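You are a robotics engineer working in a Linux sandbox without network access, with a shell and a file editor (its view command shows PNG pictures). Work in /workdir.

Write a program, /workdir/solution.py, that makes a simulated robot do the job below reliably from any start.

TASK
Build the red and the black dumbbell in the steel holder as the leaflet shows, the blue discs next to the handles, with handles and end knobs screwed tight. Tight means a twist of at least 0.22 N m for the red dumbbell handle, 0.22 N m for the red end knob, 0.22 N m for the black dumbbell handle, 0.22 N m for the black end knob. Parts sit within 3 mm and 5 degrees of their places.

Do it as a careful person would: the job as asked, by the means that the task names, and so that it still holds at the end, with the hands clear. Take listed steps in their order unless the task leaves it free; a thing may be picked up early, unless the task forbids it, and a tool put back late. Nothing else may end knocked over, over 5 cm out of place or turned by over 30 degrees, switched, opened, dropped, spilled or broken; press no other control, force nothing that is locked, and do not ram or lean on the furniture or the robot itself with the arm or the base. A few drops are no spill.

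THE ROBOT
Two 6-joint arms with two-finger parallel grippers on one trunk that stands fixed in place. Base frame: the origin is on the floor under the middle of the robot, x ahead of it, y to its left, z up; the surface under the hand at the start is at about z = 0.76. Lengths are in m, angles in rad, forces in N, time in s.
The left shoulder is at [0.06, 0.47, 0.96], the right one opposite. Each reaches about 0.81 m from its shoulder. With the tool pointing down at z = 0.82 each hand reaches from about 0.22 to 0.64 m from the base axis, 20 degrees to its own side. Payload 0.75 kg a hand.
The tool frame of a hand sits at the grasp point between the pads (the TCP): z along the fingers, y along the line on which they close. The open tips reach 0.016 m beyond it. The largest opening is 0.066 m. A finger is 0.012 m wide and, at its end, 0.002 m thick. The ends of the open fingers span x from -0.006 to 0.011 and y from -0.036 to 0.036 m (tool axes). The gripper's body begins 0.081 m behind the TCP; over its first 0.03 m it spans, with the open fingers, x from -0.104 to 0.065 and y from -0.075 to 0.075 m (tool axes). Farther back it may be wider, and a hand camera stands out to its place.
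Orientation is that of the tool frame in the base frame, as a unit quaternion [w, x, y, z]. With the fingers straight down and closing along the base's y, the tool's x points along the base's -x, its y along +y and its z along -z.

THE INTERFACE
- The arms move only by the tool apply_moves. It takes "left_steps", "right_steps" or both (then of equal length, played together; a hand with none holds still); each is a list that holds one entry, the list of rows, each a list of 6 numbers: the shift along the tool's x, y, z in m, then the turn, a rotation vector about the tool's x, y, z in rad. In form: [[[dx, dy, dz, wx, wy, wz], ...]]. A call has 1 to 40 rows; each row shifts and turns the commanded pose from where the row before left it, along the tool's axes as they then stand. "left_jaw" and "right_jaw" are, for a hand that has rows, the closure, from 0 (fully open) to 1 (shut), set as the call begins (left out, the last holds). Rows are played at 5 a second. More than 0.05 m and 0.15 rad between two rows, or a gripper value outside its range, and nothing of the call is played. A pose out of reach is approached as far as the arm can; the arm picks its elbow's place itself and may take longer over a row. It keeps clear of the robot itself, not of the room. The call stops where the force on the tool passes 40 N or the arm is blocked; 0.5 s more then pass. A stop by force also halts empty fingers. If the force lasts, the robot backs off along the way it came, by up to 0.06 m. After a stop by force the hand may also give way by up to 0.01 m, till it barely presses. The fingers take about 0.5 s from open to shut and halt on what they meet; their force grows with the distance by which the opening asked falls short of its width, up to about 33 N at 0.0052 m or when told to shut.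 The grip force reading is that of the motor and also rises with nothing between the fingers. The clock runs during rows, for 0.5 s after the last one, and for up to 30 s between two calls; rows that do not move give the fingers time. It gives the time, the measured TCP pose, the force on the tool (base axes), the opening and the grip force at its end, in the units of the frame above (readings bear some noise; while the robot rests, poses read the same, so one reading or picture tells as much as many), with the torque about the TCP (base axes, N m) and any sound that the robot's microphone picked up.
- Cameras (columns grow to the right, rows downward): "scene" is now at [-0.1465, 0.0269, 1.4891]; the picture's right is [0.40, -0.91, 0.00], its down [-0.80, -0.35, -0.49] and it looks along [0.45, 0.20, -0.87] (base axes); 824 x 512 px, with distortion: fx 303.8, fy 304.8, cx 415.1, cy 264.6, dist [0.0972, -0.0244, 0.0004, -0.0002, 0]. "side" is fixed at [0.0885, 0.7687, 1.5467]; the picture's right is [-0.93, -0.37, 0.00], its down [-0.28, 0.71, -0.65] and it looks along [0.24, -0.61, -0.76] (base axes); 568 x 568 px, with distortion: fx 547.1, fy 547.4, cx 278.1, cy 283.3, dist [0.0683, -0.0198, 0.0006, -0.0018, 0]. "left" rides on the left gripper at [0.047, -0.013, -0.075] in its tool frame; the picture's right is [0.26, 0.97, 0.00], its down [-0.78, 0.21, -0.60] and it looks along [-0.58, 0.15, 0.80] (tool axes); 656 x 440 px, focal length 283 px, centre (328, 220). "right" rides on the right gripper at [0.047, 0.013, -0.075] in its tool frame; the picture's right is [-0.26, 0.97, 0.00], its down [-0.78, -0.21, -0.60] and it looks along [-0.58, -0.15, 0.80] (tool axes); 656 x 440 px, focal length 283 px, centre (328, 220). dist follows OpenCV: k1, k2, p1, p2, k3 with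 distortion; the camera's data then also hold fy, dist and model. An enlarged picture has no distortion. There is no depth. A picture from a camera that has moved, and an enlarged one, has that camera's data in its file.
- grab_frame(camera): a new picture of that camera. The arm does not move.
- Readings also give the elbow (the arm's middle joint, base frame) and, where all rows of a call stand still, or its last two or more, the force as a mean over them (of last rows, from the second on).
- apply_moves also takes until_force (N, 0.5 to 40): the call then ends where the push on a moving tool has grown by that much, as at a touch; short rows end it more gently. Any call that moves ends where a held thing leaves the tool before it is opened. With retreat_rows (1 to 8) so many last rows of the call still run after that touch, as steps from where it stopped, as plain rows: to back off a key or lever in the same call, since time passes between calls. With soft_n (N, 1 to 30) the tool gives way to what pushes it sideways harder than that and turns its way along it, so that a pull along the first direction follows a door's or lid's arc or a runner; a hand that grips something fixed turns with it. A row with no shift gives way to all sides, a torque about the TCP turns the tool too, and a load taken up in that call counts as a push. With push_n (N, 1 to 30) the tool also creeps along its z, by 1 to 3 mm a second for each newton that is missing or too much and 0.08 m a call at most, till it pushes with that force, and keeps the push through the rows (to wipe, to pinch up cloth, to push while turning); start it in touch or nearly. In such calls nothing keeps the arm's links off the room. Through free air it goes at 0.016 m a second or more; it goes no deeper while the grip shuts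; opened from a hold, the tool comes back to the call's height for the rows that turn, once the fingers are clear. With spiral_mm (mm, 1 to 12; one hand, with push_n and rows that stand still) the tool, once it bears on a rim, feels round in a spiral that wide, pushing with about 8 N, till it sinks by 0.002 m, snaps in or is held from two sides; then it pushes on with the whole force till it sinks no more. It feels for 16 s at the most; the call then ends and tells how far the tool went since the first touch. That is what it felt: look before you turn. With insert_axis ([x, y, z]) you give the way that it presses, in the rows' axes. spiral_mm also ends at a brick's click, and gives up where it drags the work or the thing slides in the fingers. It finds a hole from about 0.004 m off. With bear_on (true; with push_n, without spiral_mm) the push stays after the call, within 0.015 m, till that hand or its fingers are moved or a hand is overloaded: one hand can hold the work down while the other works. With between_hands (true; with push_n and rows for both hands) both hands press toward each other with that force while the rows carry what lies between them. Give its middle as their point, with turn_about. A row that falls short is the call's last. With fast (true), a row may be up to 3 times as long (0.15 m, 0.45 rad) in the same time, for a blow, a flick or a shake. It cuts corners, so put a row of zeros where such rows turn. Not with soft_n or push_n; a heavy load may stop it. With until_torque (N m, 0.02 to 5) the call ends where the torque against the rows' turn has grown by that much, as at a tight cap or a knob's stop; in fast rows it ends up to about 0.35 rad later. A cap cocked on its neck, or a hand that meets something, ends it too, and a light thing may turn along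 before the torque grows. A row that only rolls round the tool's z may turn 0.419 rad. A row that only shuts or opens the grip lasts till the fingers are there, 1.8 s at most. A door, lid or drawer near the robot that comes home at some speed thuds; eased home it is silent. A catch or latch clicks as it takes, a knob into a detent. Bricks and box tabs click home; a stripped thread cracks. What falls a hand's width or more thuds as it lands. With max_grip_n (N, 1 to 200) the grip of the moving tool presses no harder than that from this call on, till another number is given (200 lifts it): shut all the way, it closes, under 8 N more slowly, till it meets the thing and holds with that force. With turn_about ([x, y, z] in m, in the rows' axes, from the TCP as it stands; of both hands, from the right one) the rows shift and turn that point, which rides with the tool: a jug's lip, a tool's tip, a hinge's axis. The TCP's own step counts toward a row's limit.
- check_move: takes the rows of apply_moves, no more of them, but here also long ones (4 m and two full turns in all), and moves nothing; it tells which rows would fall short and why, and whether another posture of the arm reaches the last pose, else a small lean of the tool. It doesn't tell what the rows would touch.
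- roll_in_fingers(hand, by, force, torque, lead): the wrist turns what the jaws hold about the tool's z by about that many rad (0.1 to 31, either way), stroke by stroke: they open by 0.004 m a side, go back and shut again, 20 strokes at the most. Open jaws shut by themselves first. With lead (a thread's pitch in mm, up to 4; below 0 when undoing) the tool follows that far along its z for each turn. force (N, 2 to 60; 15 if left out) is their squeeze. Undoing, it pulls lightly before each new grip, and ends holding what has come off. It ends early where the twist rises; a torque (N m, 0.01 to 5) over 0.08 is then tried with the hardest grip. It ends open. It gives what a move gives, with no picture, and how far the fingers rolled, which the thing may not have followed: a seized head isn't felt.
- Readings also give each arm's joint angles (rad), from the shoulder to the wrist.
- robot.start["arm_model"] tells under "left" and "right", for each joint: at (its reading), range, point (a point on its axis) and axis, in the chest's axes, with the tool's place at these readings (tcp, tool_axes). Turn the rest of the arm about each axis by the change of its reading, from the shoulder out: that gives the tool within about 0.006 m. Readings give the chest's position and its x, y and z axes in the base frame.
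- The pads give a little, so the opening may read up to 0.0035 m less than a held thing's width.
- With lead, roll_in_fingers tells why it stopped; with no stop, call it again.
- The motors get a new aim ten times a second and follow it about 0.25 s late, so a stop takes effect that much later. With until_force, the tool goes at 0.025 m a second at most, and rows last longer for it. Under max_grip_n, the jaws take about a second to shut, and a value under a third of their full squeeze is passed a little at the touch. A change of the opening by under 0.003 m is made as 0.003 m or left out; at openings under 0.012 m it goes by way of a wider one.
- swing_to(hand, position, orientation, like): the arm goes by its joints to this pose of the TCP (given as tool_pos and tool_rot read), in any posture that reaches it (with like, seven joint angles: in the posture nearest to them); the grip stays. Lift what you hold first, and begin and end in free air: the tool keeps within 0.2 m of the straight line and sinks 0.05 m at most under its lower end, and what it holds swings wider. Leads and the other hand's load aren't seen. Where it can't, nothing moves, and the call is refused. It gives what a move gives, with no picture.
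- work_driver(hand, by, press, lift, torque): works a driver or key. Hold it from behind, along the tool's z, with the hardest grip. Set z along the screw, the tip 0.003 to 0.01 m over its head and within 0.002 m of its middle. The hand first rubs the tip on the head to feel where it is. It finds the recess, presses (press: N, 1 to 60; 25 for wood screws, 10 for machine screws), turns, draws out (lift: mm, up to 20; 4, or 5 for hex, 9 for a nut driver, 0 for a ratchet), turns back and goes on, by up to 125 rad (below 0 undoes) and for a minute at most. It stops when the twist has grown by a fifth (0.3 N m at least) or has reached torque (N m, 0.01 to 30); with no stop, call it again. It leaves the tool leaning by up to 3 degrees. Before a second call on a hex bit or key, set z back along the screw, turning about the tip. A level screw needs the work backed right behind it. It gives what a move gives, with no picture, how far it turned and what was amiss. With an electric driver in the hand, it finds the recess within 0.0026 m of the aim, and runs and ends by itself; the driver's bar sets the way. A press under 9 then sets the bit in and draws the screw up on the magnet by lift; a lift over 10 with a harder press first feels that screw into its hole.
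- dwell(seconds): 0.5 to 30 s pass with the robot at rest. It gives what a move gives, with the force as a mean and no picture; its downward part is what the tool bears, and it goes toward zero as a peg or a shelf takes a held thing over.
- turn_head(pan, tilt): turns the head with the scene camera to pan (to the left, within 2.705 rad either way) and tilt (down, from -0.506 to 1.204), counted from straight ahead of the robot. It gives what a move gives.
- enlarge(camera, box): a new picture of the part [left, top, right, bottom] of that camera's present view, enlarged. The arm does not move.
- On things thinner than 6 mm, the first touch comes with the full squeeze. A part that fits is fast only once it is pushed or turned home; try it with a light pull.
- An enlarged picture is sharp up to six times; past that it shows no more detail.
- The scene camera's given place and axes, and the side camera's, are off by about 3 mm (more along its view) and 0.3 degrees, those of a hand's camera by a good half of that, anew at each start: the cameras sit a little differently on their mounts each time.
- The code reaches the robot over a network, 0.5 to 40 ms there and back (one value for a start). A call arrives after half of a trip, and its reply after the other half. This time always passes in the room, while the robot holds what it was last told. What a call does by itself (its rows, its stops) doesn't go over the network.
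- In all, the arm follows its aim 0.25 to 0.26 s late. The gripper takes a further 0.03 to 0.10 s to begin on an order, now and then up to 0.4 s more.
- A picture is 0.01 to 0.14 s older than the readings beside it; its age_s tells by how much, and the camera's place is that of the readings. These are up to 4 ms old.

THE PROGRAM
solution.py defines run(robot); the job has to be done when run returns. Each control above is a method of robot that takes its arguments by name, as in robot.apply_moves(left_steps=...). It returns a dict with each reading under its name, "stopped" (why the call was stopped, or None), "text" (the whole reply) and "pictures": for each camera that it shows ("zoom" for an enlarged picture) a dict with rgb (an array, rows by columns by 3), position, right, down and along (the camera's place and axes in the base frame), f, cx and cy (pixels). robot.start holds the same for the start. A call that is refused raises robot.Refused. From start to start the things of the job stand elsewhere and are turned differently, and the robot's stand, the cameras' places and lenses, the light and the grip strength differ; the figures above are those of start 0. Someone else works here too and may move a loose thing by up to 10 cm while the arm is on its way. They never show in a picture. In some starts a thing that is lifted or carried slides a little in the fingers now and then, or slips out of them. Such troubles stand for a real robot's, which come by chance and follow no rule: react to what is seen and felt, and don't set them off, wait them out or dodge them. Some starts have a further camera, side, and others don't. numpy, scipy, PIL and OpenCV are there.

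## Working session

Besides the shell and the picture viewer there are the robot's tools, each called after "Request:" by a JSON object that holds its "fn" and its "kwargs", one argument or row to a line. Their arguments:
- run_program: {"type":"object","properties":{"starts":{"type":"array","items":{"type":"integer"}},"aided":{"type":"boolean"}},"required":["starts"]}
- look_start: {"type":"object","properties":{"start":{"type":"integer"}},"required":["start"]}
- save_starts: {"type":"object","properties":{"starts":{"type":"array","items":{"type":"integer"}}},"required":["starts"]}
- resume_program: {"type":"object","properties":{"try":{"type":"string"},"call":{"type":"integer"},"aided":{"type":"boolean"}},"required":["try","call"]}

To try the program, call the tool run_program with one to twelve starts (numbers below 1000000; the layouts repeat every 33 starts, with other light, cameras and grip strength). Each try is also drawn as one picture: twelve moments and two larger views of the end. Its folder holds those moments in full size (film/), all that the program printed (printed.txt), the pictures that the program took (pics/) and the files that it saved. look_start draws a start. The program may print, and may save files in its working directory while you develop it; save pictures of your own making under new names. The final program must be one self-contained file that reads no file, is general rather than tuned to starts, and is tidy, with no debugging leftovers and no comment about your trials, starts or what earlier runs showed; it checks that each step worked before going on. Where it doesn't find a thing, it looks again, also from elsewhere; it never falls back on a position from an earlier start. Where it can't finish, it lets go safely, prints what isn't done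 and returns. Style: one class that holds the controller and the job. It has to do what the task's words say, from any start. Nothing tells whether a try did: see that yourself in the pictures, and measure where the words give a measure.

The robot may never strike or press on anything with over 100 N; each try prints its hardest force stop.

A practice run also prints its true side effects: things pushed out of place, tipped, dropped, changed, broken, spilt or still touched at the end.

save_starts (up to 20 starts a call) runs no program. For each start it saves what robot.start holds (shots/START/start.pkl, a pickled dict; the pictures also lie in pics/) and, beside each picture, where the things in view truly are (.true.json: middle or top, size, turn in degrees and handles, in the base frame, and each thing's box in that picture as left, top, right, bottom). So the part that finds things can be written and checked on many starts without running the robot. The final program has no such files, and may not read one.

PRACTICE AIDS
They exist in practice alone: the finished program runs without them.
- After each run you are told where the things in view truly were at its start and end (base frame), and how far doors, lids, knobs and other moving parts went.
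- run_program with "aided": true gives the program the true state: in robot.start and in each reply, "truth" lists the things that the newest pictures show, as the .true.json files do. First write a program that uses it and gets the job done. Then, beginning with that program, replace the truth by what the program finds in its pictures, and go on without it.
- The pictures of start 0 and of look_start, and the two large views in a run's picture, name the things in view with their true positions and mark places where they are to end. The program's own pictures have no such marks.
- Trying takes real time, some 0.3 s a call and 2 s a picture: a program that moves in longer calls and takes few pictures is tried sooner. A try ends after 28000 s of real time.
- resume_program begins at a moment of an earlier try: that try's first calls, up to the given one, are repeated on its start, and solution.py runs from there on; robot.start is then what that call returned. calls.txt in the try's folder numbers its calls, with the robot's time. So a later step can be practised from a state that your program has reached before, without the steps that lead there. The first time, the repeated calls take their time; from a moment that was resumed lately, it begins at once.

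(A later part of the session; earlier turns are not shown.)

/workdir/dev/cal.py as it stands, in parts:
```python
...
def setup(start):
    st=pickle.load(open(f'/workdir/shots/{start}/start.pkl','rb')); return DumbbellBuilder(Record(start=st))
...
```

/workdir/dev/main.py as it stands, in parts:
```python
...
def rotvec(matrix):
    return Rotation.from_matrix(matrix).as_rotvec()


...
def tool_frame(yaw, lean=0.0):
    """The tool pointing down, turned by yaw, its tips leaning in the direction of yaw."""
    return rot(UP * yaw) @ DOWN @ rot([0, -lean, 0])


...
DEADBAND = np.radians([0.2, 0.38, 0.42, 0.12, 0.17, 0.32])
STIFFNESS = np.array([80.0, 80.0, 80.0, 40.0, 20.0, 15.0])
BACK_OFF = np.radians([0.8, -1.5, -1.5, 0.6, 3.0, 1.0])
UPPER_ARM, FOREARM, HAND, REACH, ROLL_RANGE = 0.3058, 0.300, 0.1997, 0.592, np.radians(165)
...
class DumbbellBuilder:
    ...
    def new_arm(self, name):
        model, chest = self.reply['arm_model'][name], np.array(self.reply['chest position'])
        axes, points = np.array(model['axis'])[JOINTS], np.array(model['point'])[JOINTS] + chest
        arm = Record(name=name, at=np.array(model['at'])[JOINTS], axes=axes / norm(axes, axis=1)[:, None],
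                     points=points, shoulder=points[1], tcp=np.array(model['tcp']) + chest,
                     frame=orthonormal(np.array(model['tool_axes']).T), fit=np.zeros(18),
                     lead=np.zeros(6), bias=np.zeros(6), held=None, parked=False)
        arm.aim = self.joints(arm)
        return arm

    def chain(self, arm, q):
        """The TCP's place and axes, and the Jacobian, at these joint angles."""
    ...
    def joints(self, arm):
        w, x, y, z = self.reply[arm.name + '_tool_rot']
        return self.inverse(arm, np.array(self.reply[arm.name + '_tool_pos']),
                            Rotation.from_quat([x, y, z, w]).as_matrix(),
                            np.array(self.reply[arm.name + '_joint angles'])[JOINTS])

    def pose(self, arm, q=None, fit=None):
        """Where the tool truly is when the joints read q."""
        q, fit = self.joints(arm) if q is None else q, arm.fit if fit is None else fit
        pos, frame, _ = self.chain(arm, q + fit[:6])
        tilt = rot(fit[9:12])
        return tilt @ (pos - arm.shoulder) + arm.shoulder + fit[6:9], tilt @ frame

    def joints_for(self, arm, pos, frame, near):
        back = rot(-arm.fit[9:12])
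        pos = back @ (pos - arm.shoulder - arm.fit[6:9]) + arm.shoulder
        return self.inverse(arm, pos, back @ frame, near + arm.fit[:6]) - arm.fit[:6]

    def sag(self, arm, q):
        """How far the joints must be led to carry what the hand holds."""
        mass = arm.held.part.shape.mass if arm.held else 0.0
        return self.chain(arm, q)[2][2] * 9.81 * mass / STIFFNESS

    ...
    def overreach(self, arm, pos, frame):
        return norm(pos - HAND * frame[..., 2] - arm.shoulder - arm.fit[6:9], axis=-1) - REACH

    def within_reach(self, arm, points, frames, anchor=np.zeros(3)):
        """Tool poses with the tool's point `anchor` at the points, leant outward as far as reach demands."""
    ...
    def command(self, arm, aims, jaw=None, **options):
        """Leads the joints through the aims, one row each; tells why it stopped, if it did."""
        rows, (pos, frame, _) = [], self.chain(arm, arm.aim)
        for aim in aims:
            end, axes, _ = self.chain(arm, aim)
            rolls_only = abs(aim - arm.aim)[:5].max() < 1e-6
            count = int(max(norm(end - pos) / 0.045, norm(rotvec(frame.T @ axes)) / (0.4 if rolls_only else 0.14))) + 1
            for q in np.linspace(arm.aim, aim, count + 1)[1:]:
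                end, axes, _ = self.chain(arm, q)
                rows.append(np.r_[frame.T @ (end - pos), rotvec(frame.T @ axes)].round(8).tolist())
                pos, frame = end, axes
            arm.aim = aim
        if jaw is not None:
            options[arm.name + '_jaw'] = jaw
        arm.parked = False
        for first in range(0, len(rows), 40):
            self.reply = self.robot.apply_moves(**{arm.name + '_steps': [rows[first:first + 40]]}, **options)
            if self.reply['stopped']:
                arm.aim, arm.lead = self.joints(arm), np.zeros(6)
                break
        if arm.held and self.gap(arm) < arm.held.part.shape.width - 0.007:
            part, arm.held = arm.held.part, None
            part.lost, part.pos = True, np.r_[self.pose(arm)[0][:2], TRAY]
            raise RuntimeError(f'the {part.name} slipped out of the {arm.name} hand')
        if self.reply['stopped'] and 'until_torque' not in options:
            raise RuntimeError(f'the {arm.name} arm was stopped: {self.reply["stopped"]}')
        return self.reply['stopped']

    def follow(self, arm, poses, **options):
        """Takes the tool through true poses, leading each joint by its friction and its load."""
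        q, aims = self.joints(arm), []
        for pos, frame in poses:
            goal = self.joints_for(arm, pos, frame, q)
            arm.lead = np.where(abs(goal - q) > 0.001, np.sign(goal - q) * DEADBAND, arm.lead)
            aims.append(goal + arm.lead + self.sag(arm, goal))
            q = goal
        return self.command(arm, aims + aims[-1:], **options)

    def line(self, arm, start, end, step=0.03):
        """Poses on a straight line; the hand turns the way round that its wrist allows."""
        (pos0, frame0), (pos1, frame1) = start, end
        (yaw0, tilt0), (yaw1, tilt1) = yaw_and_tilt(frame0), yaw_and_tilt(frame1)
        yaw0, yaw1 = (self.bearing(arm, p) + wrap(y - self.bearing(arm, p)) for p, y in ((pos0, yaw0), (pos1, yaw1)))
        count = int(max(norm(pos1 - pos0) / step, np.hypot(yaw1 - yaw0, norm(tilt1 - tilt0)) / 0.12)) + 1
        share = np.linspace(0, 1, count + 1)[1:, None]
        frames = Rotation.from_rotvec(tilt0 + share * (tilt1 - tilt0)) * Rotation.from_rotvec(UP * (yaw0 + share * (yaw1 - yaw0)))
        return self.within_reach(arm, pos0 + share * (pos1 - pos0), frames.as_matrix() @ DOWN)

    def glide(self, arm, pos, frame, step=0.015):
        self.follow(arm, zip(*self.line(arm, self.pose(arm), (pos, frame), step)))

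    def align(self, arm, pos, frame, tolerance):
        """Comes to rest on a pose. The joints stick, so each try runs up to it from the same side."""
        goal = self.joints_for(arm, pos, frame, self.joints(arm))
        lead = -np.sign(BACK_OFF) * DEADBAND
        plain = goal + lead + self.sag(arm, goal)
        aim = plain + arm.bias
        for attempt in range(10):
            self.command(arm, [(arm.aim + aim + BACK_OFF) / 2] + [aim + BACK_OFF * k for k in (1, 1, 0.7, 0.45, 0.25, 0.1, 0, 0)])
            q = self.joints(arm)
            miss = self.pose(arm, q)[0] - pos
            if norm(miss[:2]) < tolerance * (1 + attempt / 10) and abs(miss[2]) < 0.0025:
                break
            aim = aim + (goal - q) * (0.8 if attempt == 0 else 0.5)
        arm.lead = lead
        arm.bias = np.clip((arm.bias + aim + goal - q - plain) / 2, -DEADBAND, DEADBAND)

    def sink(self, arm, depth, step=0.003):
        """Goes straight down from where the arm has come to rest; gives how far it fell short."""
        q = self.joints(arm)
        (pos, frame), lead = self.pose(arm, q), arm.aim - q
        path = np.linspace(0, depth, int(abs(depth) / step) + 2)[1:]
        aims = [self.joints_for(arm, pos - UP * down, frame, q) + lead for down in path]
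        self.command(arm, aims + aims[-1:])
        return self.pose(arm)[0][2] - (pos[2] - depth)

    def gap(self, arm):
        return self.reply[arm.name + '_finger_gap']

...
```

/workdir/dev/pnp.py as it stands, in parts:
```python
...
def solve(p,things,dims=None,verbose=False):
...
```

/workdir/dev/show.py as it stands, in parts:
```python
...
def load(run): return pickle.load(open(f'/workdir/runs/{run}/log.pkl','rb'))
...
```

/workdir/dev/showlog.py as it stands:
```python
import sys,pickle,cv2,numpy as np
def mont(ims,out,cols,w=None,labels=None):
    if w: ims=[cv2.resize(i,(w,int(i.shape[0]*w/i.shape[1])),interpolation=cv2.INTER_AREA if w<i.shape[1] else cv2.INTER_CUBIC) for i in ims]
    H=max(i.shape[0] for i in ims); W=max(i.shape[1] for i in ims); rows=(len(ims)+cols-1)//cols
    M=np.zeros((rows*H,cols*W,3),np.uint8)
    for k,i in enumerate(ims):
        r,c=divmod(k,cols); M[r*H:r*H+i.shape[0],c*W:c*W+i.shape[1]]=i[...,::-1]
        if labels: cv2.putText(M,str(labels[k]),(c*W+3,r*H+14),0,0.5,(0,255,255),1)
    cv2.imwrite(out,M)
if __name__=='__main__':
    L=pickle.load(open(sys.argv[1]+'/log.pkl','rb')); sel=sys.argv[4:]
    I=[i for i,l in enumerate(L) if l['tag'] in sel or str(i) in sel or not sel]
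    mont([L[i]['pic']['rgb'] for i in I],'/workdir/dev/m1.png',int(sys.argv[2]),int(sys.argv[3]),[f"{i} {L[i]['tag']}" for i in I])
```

```bash
cd /workdir && cat > dev/stiff.py <<'EOF'
import sys; sys.path.insert(0,'/workdir/dev')
from show import *
for run in sys.argv[1:]:
  D=load(run)
  for a in ('left','right'):
    M=[m for m in D['moves'] if m['arm']==a]
    if len(M)<5: continue
    E=np.array([m['aim']-m['q'] for m in M]); T=np.array([-m['J'].T@m['F'] for m in M])
    print(a,len(M))
    for j in range(6):
        A=np.c_[T[:,j],np.ones(len(M))]; c=np.linalg.lstsq(A,E[:,j],rcond=None)[0]
        print(j,'K %.1f'%(1/c[0]),'off %.3f deg'%np.degrees(c[1]),'res %.3f deg'%np.degrees(np.std(A@c-E[:,j])),'E sd %.2f'%np.degrees(E[:,j].std()),'T sd %.2f'%T[:,j].std())
    V=[l['view'] for l in D['log'] if l['cam']==a]
    print(np.std([v['mount'][0] for v in V],0)*1000,np.degrees(np.std([rotvec(v['mount'][1]@V[0]['mount'][1].T) for v in V],0)))
EOF
python3 dev/stiff.py 017_start0; cat dev/exp.py | sed -n 1,60p; tail -5 runs/017_start0/calls.txt
```

```text
left 23
0 K -102.5 off 0.135 deg res 0.355 deg E sd 0.38 T sd 0.23
1 K 172.5 off -0.027 deg res 0.510 deg E sd 0.56 T sd 0.66
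2 K 795.9 off -0.115 deg res 0.585 deg E sd 0.60 T sd 1.75
3 K 37.5 off -0.129 deg res 0.316 deg E sd 0.39 T sd 0.15
4 K 604.1 off -0.148 deg res 0.370 deg E sd 0.38 T sd 1.05
5 K 24.9 off 0.385 deg res 0.389 deg E sd 0.41 T sd 0.06
[0.24 0.15 0.14] [0.05 0.04 0.03]
right 23
0 K -1506.4 off 0.189 deg res 0.361 deg E sd 0.36 T sd 0.23
1 K 185.6 off 0.170 deg res 0.582 deg E sd 0.64 T sd 0.86
2 K 213.7 off -0.316 deg res 0.442 deg E sd 0.62 T sd 1.61
3 K 1132.2 off -0.129 deg res 0.451 deg E sd 0.45 T sd 0.10
4 K -837.8 off 0.114 deg res 0.294 deg E sd 0.30 T sd 1.00
5 K 9.8 off 0.194 deg res 0.423 deg E sd 0.58 T sd 0.07
[0.32 0.31 0.11] [0.07 0.04 0.04]
import sys,pickle,os; sys.path.insert(0,'/workdir/dev')
from lib import *
import pnp
np.set_printoptions(precision=2,suppress=True,linewidth=200)
class E(Base):
    def __init__(s,robot): super().__init__(robot); s.log=[]; s.L=s.arms['left']; s.R=s.arms['right']
    def heard(s):
        x=[l for l in s.reply['text'].split('\n') if not l.startswith(('left_','right_','chest','head','clock','left joints','right joints'))]
        if x: print('   >>',x)
    def shot(s,cam,tag='',box=None):
        v=s.look(cam,box); s.log.append(dict(tag=tag,cam=cam,view=v,pic=dict(rgb=v.rgb),truth=s.truth,fit={k:a.fit.copy() for k,a in s.arms.items()},read={k:x for k,x in s.reply.items() if k not in('pictures','text')})); return v
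    def save(s): pickle.dump(s.log,open('log.pkl','wb'))
    def thing(s,name,near=None):
        T=[t for t in s.truth if name in t['name']]
        if near is not None: T.sort(key=lambda t:norm(np.array(t['centre'])[:2]-near[:2]))
        return (T[0]['centre'],T[0]['yaw'],T[0]['tilt']) if T else None
    def calib(s,arm,spots,th):
        obs=[]
        for x,y,z,yaw in spots:
            s.go(arm,[x,y,z],upright(yaw)); s.send(arm,[[0]*6]); v=s.shot(arm.name,'cal')
            p=dict(rgb=v.rgb,f=v.f,cx=v.cx+.5,cy=v.cy+.5,position=v.pos,right=v.axes[:,0],down=v.axes[:,1],along=v.axes[:,2])
            o=pnp.solve(p,th)
            if o: obs.append((v,p,o))
        def res(x):
            return np.r_[np.concatenate([((pnp.proj(p,*s.camera(arm,v,x),o['X'][::4])-o['U'][::4])*o['N'][::4]).sum(1)/0.7 for v,p,o in obs]),x/np.repeat([.05,.05,.004,.006,.002,.003],3)]
        arm.fit=least_squares(res,np.zeros(18),x_scale=0.01,loss='soft_l1').x
        print('fit',len(obs),repr(arm.fit.round(5).tolist()))
    def st(s,arm,tag=''):
        p,m=s.pose(arm); n=arm.name
        print(tag,'t',s.reply['clock'],'p',p*1000,'lean',np.degrees(yaw_lean(m)[1][:2]),'F',s.reply[n+'_ft_force'],'T',s.reply[n+'_torque'],'gap',s.reply[n+'_finger_gap'],s.reply[n+'_grasp_force'])
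    def shift(s,arm,d,n=1,**kw):
        m=s.pose(arm)[1]; return s.send(arm,[[*map(float,m.T@np.array(d)/n),0,0,0]]*n,**kw)
FIT0=np.array([0.00539, 0.00165, -0.00093, -0.01964, -0.03975, 0.04967, -0.00806, -0.00169, -0.00259, -0.00153, -0.0029, -8e-05, 0.00048, -0.00114, -0.00195, 0.00034, 0.00124, 9e-05])
def pick(e,A,xy,z,yaw,hover=0.05):
    R=upright(yaw); p=e.pose(A)[0]; top=max(p[2],z+0.1)
    e.go(A,[*p[:2],top],e.pose(A)[1]); e.go(A,[*xy,top],R,jaw=0); e.go(A,[*xy,z+hover],R)
    print(' align',e.align(A,[*xy,z+0.03],R,tol=0.001)); e.shot(A.name,'prepick')
    e.go(A,[*xy,z+.002],R,step=0.006); e.go(A,[*xy,z],R); e.st(A,' at')
    e.send(A,[[0]*6]*4,jaw=1); e.st(A,' shut'); e.shot(A.name,'shut')
    e.go(A,[*xy,z+0.04],R,step=0.01); e.shot(A.name,'lift'); e.st(A,' lift')
def inhand(e,A,name):
    p,m=e.pose(A); t=e.thing(name,p); d=m.T@(np.array(t[0])-p); print(' inhand',d*1000,t); return d,t
class Resumed:
    def __init__(s,robot,start):
        s.r=robot; s.start=dict(robot.start); s.Refused=robot.Refused
        if 'arm_model' not in s.start: s.start['arm_model']=pickle.load(open(f'/workdir/shots/{start}/start.pkl','rb'))['arm_model']
    def __getattr__(s,k): return getattr(s.r,k)
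def qpick(e,A,xy,z,yaw,top):
    R=upright(yaw); p=e.pose(A)[0]
    e.go(A,[*p[:2],max(top,p[2])],e.pose(A)[1]); e.go(A,[*xy,top],R,jaw=0)
    print(' align',e.align(A,[*xy,z+0.03],R,tol=0.001))
    e.go(A,[*xy,z+.002],R,step=0.006); e.go(A,[*xy,z],R); e.st(A,' at')
    e.send(A,[[0]*6]*4,jaw=1); e.st(A,' shut')
    e.go(A,[*xy,z+0.04],R,step=0.01); e.shot(A.name,'lift'); e.st(A,' lift')
65 118.1 s grab_frame
66 120.5 s apply_moves
67 121.4 s apply_moves
68 121.4 s grab_frame
69 133.9 s apply_moves
```

Request:
{"fn": "look_start", "kwargs": {
  "start": 19
}}

```text
clock: 0.0
left_tool_pos: [0.3549, 0.3284, 0.9955]
left_tool_rot: [-0.009, 0.001, 1.0, 0.004]
left_ft_force: [0.9, 1.0, 0.0]
left_torque: [0.01, 0.0, 0.0]
left_finger_gap: 0.0659
left_grasp_force: 0.2
left_joint angles: [0.449, -0.068, 0.0, 1.869, 0.0, 1.361, 0.447]
left_elbow: [0.0949, 0.4531, 1.263]
right_tool_pos: [0.3505, -0.0115, 0.9694]
right_tool_rot: [-0.007, -0.004, 1.0, -0.01]
right_ft_force: [1.1, -1.0, 0.5]
right_torque: [-0.01, 0.0, 0.01]
right_finger_gap: 0.0659
right_grasp_force: 0.1
right_joint angles: [1.005, 0.757, 0.0, 0.705, 0.002, 1.703, 0.997]
right_elbow: [0.194, -0.259, 1.1369]
chest position: [0.0003, 0.0001, 0.96]
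chest axes: [[1.0, -0.0004, 0.0], [0.0004, 1.0, 0.0], [0.0, 0.0, 1.0]]
head pan, tilt: [0.164, 0.867]
pictures: runs/018_start19/pics/000_scene.png, runs/018_start19/pics/000_right.png, runs/018_start19/pics/000_left.png, runs/018_start19/pics/000_side.png
```

View /workdir/runs/018_start19/pics/000_scene.png

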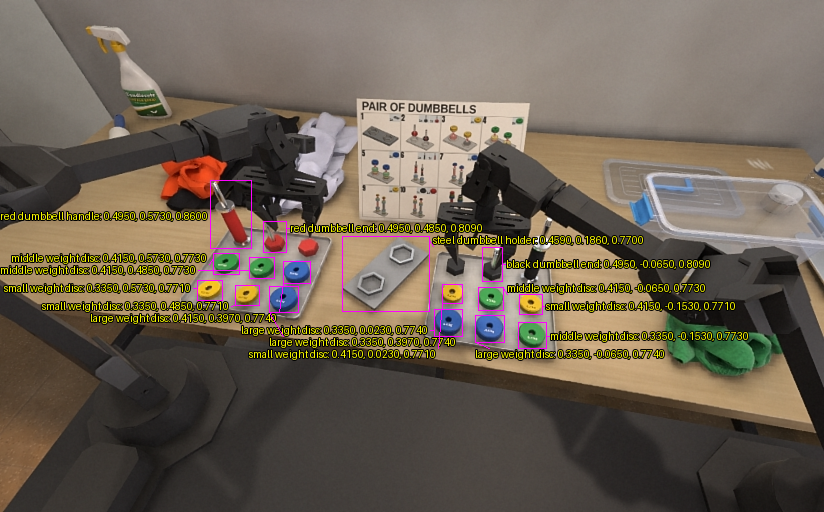

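```bash
cd /workdir && python3 - <<'EOF'
import sys; sys.path.insert(0,'dev')
from show import *
D=load('017_start0')
for m in D['moves']:
    if m['arm']=='left': print(m['n'],m['by'],np.degrees(m['aim']-m['q']),-m['J'].T@m['F'],m['F'])
EOF
```

```text
1 follow [-0.03  0.06 -0.42  0.04 -0.22 -0.02] [-0.05 -0.67 -2.01 -0.01 -0.9  -0.  ] [-3.9   2.8  -4.3  -0.01 -0.04  0.  ]
2 follow [ 0.59  0.25 -1.2  -0.61 -0.07  0.62] [-0.16 -0.52 -1.77 -0.11 -0.78 -0.08] [-2.9  -2.6  -3.7   0.02  0.05  0.08]
8 follow [ 0.7   0.33  0.35 -0.58 -0.14  0.65] [-0.09  0.54  1.08 -0.08  0.21 -0.03] [ 1.4  -0.6   2.8   0.03  0.08  0.03]
9 calibrate [ 0.5   0.35  0.29 -0.3  -0.11  0.64] [ 0.2   0.2   0.75  0.08  0.29 -0.05] [ 1.7   0.4   1.4  -0.02  0.04  0.05]
11 follow [ 0.23  0.05 -0.68 -0.03  0.25  0.52] [ 0.04 -0.17 -1.34 -0.13 -0.67  0.08] [-3.6   0.8  -2.   -0.06  0.   -0.08]
12 calibrate [ 0.27  0.09 -0.69 -0.09  0.32  0.57] [ 0.2  -0.2  -1.36 -0.02 -0.63  0.08] [-3.4   1.4  -2.2  -0.07 -0.03 -0.08]
14 follow [-0.13 -0.31  0.21 -0.22  0.01 -0.3 ] [-0.24  0.4   1.65 -0.01  0.71 -0.05] [ 3.5  -1.5   2.6   0.03  0.03  0.06]
15 calibrate [-0.12 -0.29  0.18 -0.22  0.03 -0.29] [-0.28  0.08  1.23 -0.14  0.66 -0.06] [ 3.3  -1.7   1.4  -0.01  0.06  0.07]
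17 follow [ 0.05 -0.5   0.28  0.62 -0.44  0.37] [ 0.42 -0.88 -2.36  0.24 -1.51  0.05] [-4.9   6.6  -4.2  -0.04 -0.06 -0.05]
18 calibrate [ 0.04 -0.52  0.35  0.3  -0.48  0.36] [ 0.45 -0.87 -2.12  0.25 -1.28  0.03] [-4.2   5.9  -4.   -0.05 -0.09 -0.03]
20 follow [-0.12 -0.09 -0.58  0.47 -0.17 -0.27] [ 0.16 -1.19 -2.86  0.04 -2.22 -0.09] [-4.6  10.4  -1.4  -0.03 -0.01  0.09]
21 calibrate [-0.13 -0.15 -0.46  0.3  -0.23 -0.25] [ 0.29 -1.08 -2.6   0.09 -2.01 -0.04] [-3.9   9.7  -1.3  -0.06  0.    0.04]
23 follow [-0.25 -0.49  1.1   0.22 -0.7   0.38] [0.56 0.81 0.7  0.27 0.22 0.1 ] [ 1.7  -0.8   1.4   0.05  0.   -0.1 ]
24 calibrate [-0.26 -0.57  1.15  0.21 -0.55  0.38] [0.29 0.52 0.57 0.13 0.27 0.06] [ 1.2  -1.1   0.8   0.02  0.01 -0.06]
26 follow [-0.51 -1.7   0.18  0.25 -0.25  0.02] [-0.03 -1.66 -1.63  0.02 -0.73  0.03] [-1.7   3.8  -3.   -0.06 -0.03 -0.03]
27 calibrate [-0.49 -0.96  0.26  0.25 -0.32  0.03] [0.18 0.11 0.43 0.05 0.37 0.02] [ 1.2  -1.8   0.2   0.04  0.04 -0.02]
29 follow [-0.06 -0.02 -0.86 -0.37  1.05  0.77] [0.14 0.44 2.08 0.07 1.51 0.04] [ 5.4  -5.    2.2  -0.03 -0.06 -0.04]
30 calibrate [-0.06  0.02 -0.91 -0.3   0.44  0.77] [0.21 0.37 2.17 0.09 1.6  0.04] [ 5.9  -5.3   2.2  -0.02 -0.04 -0.04]
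32 follow [ 0.09  0.33 -0.27 -0.63 -0.37  1.13] [-0.02  0.26  2.03 -0.02  1.17  0.08] [ 5.3  -3.    2.1   0.    0.03 -0.08]
33 calibrate [ 0.09  0.35 -0.32 -0.3  -0.35  0.81] [0.08 0.3  1.87 0.06 1.03 0.08] [ 4.9  -2.4   2.1   0.01  0.03 -0.08]
35 follow [ 0.25  0.82  0.04 -0.51 -0.67  0.62] [-0.2   0.45  1.44 -0.29  0.55 -0.06] [ 2.9  -1.7   1.5   0.    0.04  0.06]
36 calibrate [ 0.25  0.84 -0.01 -0.3  -0.41  0.62] [-0.21  0.37  1.61 -0.33  0.7  -0.07] [ 3.8  -1.9   1.   -0.01  0.08  0.07]
38 follow [ 1.19  0.44 -0.8  -0.89 -0.24  0.96] [-0.14 -0.8  -1.92 -0.06 -0.55 -0.05] [-2.7  -2.2  -4.9   0.05 -0.05  0.05]
```

```bash
cd /workdir && cp dev/main.py dev/main_v0.py && python3 - <<'EOF'
import re
s=open('dev/main.py').read()
def rep(a,b):
    global s
    assert s.count(a)==1,(s.count(a),a)
    s=s.replace(a,b)
def cut(start,end,new):
    global s
    i=s.index(start); j=s.index(end,i) if end else len(s)
    s=s[:i]+new+s[j:]
rep("""                     lead=np.zeros(6), bias=np.zeros(6), held=None, parked=False)
        arm.aim = self.joints(arm)
""","""                     lead=np.zeros(6), mounts=[], camera=None, held=None, parked=False)
        arm.aim = arm.anchor = self.joints(arm)
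""")
rep("""            rolls_only = abs(aim - arm.aim)[:5].max() < 1e-6
            count = int(max(norm(end - pos) / 0.045, norm(rotvec(frame.T @ axes)) / (0.4 if rolls_only else 0.14))) + 1
""","""            count = int(max(norm(end - pos) / 0.045, norm(rotvec(frame.T @ axes)) / 0.14)) + 1
""")
rep("""                arm.aim, arm.lead = self.joints(arm), np.zeros(6)
""","""                arm.aim = arm.anchor = self.joints(arm)
                arm.lead = np.zeros(6)
""")
cut("    def follow(","    def line(",'''    def follow(self, arm, poses, **options):
        """Takes the tool through true poses, leading each joint by its friction and its load."""
        aims = []
        for pos, frame in poses:
            goal = self.joints_for(arm, pos, frame, arm.anchor)
            moved = abs(goal - arm.anchor) > 0.001
            arm.lead = np.where(moved, np.sign(goal - arm.anchor) * DEADBAND, arm.lead)
            arm.anchor = np.where(moved, goal, arm.anchor)
            aims.append(goal + arm.lead + self.sag(arm, goal))
        return self.command(arm, aims + aims[-1:], **options)

    def settle(self, arm):
        """In free air the motors' aim, which no reading tells, lies within the friction of the joints."""
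        q = arm.anchor = self.joints(arm)
        arm.lead = np.clip(arm.aim - self.sag(arm, q) - q, -DEADBAND, DEADBAND)
        arm.aim = q + arm.lead + self.sag(arm, q)

''')
cut("    def glide(","    def gap(",'''    def glide(self, arm, pos, frame, step=0.015):
        self.follow(arm, zip(*self.line(arm, self.pose(arm), (pos, frame), step)))
        self.settle(arm)

    def align(self, arm, pos, frame, tolerance):
        """Comes to rest on a pose. The joints stick, so each try runs down to it in the same way."""
        goal = self.joints_for(arm, pos, frame, self.joints(arm))
        rising = np.linalg.solve(self.chain(arm, goal)[2], [0, 0, 0.012, 0, 0, 0])
        side = np.where(abs(rising) > DEADBAND / 2, np.sign(rising), BACK_OFF)
        back = side * np.clip(abs(rising), 3 * DEADBAND, 0.1)
        lead = -side * DEADBAND + self.sag(arm, goal)
        for attempt in range(10):
            self.command(arm, [goal + lead + back * k for k in (1, 1, 1, 0.7, 0.45, 0.25, 0.1, 0, 0)])
            q = self.joints(arm)
            miss = self.pose(arm, q)[0] - pos
            arm.aim = arm.aim + (q - goal) * (0.9 if attempt == 0 else 0.6)
            if norm(miss[:2]) < tolerance * (1 + attempt / 10) and abs(miss[2]) < 0.002:
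                break
        arm.anchor, arm.lead, arm.aim = q, -side * DEADBAND, q + lead

    def plumb(self, arm, height, step=0.003):
        """Takes the TCP straight up or down to a height; gives how far above that it stays."""
        pos, frame = self.pose(arm, arm.anchor)
        heights = np.linspace(pos[2], height, int(abs(height - pos[2]) / step) + 2)[1:]
        points = np.array([[pos[0], pos[1], z] for z in heights])
        self.follow(arm, zip(*self.within_reach(arm, points, [frame] * len(points))))
        return self.pose(arm)[0][2] - height

''')
rep("""        q = self.joints(arm)
        rest = q + self.sag(arm, q)
        arm.aim = rest + np.clip(arm.aim - rest, -2.5 * DEADBAND, 2.5 * DEADBAND)
""","""        self.settle(arm)
""")
rep("BACK_OFF = np.radians([0.8, -1.5, -1.5, 0.6, 3.0, 1.0])","BACK_OFF = np.array([1, -1, -1, 1, 1, 1])")
open('dev/main.py','w').write(s)
EOF
python3 - <<'EOF'
import sys; sys.path.insert(0,'/workdir/dev')
from cal import *
b=setup(0); arm=b.arms['left']
for r in (.25,.35,.45,.5,.56):
  for z in (.79,.88,1.0,1.06):
    for lean in (0,.28):
        pos=np.array([.06+r,.47,z]); fr=tool_frame(0,lean)
        if b.overreach(arm,pos,fr)>0 or (lean and r<.5): continue
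        q=b.joints_for(arm,pos,fr,b.joints(arm)); J=b.chain(arm,q)[2]
        rising=np.linalg.solve(J,[0,0,.012,0,0,0]); side=np.where(abs(rising)>DEADBAND/2,np.sign(rising),BACK_OFF); back=side*np.clip(abs(rising),3*DEADBAND,.1)
        print(r,z,lean,np.degrees(q),np.degrees(rising),(b.chain(arm,q+back)[0]-pos)*1000,(b.chain(arm,q+back-2*side*DEADBAND)[0]-pos)*1000)
EOF
```

```text
0.25 0.79 0 [ -0.     7.73 142.14   0.    30.18  -0.04] [-0.   -2.57 -0.29  0.    2.87 -0.  ] [ 7.27 -3.38 14.84] [-0.23 -1.1   9.07]
0.25 0.88 0 [ -0.    -8.54 136.79   0.    51.79  -0.04] [-0.   -1.71 -1.1  -0.    2.81 -0.  ] [ 0.71 -3.65 12.76] [-4.54 -1.2   5.93]
0.25 1.0 0 [ -0.   -19.38 121.51   0.    77.92  -0.04] [-0.   -0.5  -1.92 -0.    2.42 -0.  ] [-0.88 -3.84 14.82] [-2.68 -1.27  7.19]
0.25 1.06 0 [ -0.   -20.65 111.03   0.    89.67  -0.04] [-0.   -0.01 -2.28 -0.    2.29 -0.  ] [-2.51 -3.84 16.88] [-2.56 -1.28  9.19]
0.35 0.79 0 [ -0.    20.11 120.38   0.    39.56  -0.04] [-0.   -1.84 -0.24 -0.    2.07 -0.  ] [ 7.32 -4.57 15.64] [ 0.22 -1.5   8.01]
0.35 0.88 0 [ -0.     8.22 115.98   0.    55.85  -0.04] [-0.   -1.31 -0.93 -0.    2.23 -0.  ] [ 1.83 -4.75 13.53] [-3.18 -1.56  5.2 ]
0.35 1.0 0 [ -0.    -0.64 102.35   0.    78.34  -0.04] [-0.   -0.46 -1.8  -0.    2.25 -0.  ] [-0.91 -4.89 16.21] [-2.67 -1.62  7.25]
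0.35 1.06 0 [-0.   -1.83 92.21  0.   89.67 -0.04] [-0.   -0.01 -2.27 -0.    2.29 -0.  ] [-2.54 -4.89 18.85] [-2.56 -1.63  9.83]
0.45 0.79 0 [-0.   33.58 95.03  0.   51.44 -0.04] [-0.   -1.41 -0.22 -0.    1.64 -0.  ] [ 6.64 -5.78 16.4 ] [ 0.19 -1.9   6.85]
0.45 0.88 0 [-0.   24.55 90.79  0.   64.72 -0.04] [-0.   -0.98 -0.91 -0.    1.89 -0.  ] [ 1.91 -5.88 14.99] [-2.5  -1.94  5.  ]
0.45 1.0 0 [-0.   18.38 76.62  0.   85.05 -0.04] [-0.   -0.22 -1.98 -0.    2.19 -0.  ] [-1.16 -5.95 19.27] [-2.35 -1.98  8.92]
0.45 1.06 0 [-0.   18.56 64.87  0.   96.62 -0.04] [-0.    0.32 -2.79 -0.    2.47 -0.  ] [ 1.24 -5.96  5.51] [-1.25 -1.98  7.15]
0.5 0.79 0 [-0.   41.5  79.71  0.   58.84 -0.04] [-0.   -1.25 -0.24 -0.    1.49 -0.  ] [ 5.98 -6.39 16.7 ] [ 0.   -2.11  6.19]
0.5 0.79 0.28 [-0.   33.75 96.62  0.   33.64 -0.04] [-0.   -1.46 -0.17  0.    1.63 -0.  ] [ 7.01 -6.03 17.6 ] [ 0.54 -1.99  6.98]
0.5 0.88 0 [-0.   33.7  75.12  0.   71.23 -0.04] [-0.   -0.81 -1.   -0.    1.81 -0.  ] [ 1.48 -6.45 16.25] [-2.45 -2.14  5.42]
0.5 0.88 0.28 [-0.   24.31 92.83  0.   46.87 -0.04] [-0.   -1.04 -0.85  0.    1.88 -0.  ] [ 2.2  -6.2  15.29] [-2.27 -2.05  4.22]
0.5 1.0 0 [-0.   29.63 58.75  0.   91.66 -0.04] [-0.    0.09 -2.44 -0.    2.35 -0.  ] [-1.52 -6.47 22.67] [-2.13 -2.15 11.66]
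0.5 1.0 0.28 [-0.   17.49 79.45  0.   67.07 -0.04] [-0.   -0.29 -1.87 -0.    2.16 -0.  ] [-1.08 -6.4  19.41] [-2.37 -2.13  7.93]
0.5 1.06 0 [ -0.    32.18  42.83   0.   105.04  -0.04] [-0.    1.11 -4.29 -0.    3.18 -0.  ] [-0.47 -6.42 11.58] [-2.3  -2.13 14.  ]
0.5 1.06 0.28 [-0.   17.21 68.38  0.   78.42 -0.04] [-0.    0.21 -2.6  -0.    2.4  -0.  ] [ 1.46 -6.49  3.82] [-1.13 -2.15  5.62]
0.56 0.79 0 [-0.   53.71 55.71  0.   70.63 -0.04] [-0.   -1.07 -0.32 -0.    1.39 -0.  ] [ 4.79 -7.11 17.46] [-0.36 -2.35  5.8 ]
0.56 0.79 0.28 [-0.   43.14 78.22  0.   42.65 -0.04] [-0.   -1.27 -0.18  0.    1.45 -0.  ] [ 6.21 -6.8  18.01] [ 0.3  -2.24  6.22]
0.56 0.88 0 [-0.   47.83 49.34  0.   82.88 -0.04] [-0.   -0.45 -1.45 -0.    1.91 -0.  ] [ 0.56 -7.12 18.72] [-2.45 -2.36  6.92]
0.56 0.88 0.28 [-0.   35.18 74.06  0.   54.77 -0.04] [-0.   -0.83 -0.94  0.    1.78 -0.  ] [ 1.7  -6.93 16.93] [-2.19 -2.29  4.83]
0.56 1.0 0.28 [-0.   30.81 58.26  0.   74.94 -0.04] [-0.    0.05 -2.38 -0.    2.33 -0.  ] [-1.49 -7.07 23.61] [-2.08 -2.35 11.32]
0.56 1.06 0.28 [-0.   33.15 42.69  0.   88.17 -0.04] [-0.    1.05 -4.19 -0.    3.14 -0.  ] [-0.35 -7.11 11.02] [-2.18 -2.36 13.74]
```

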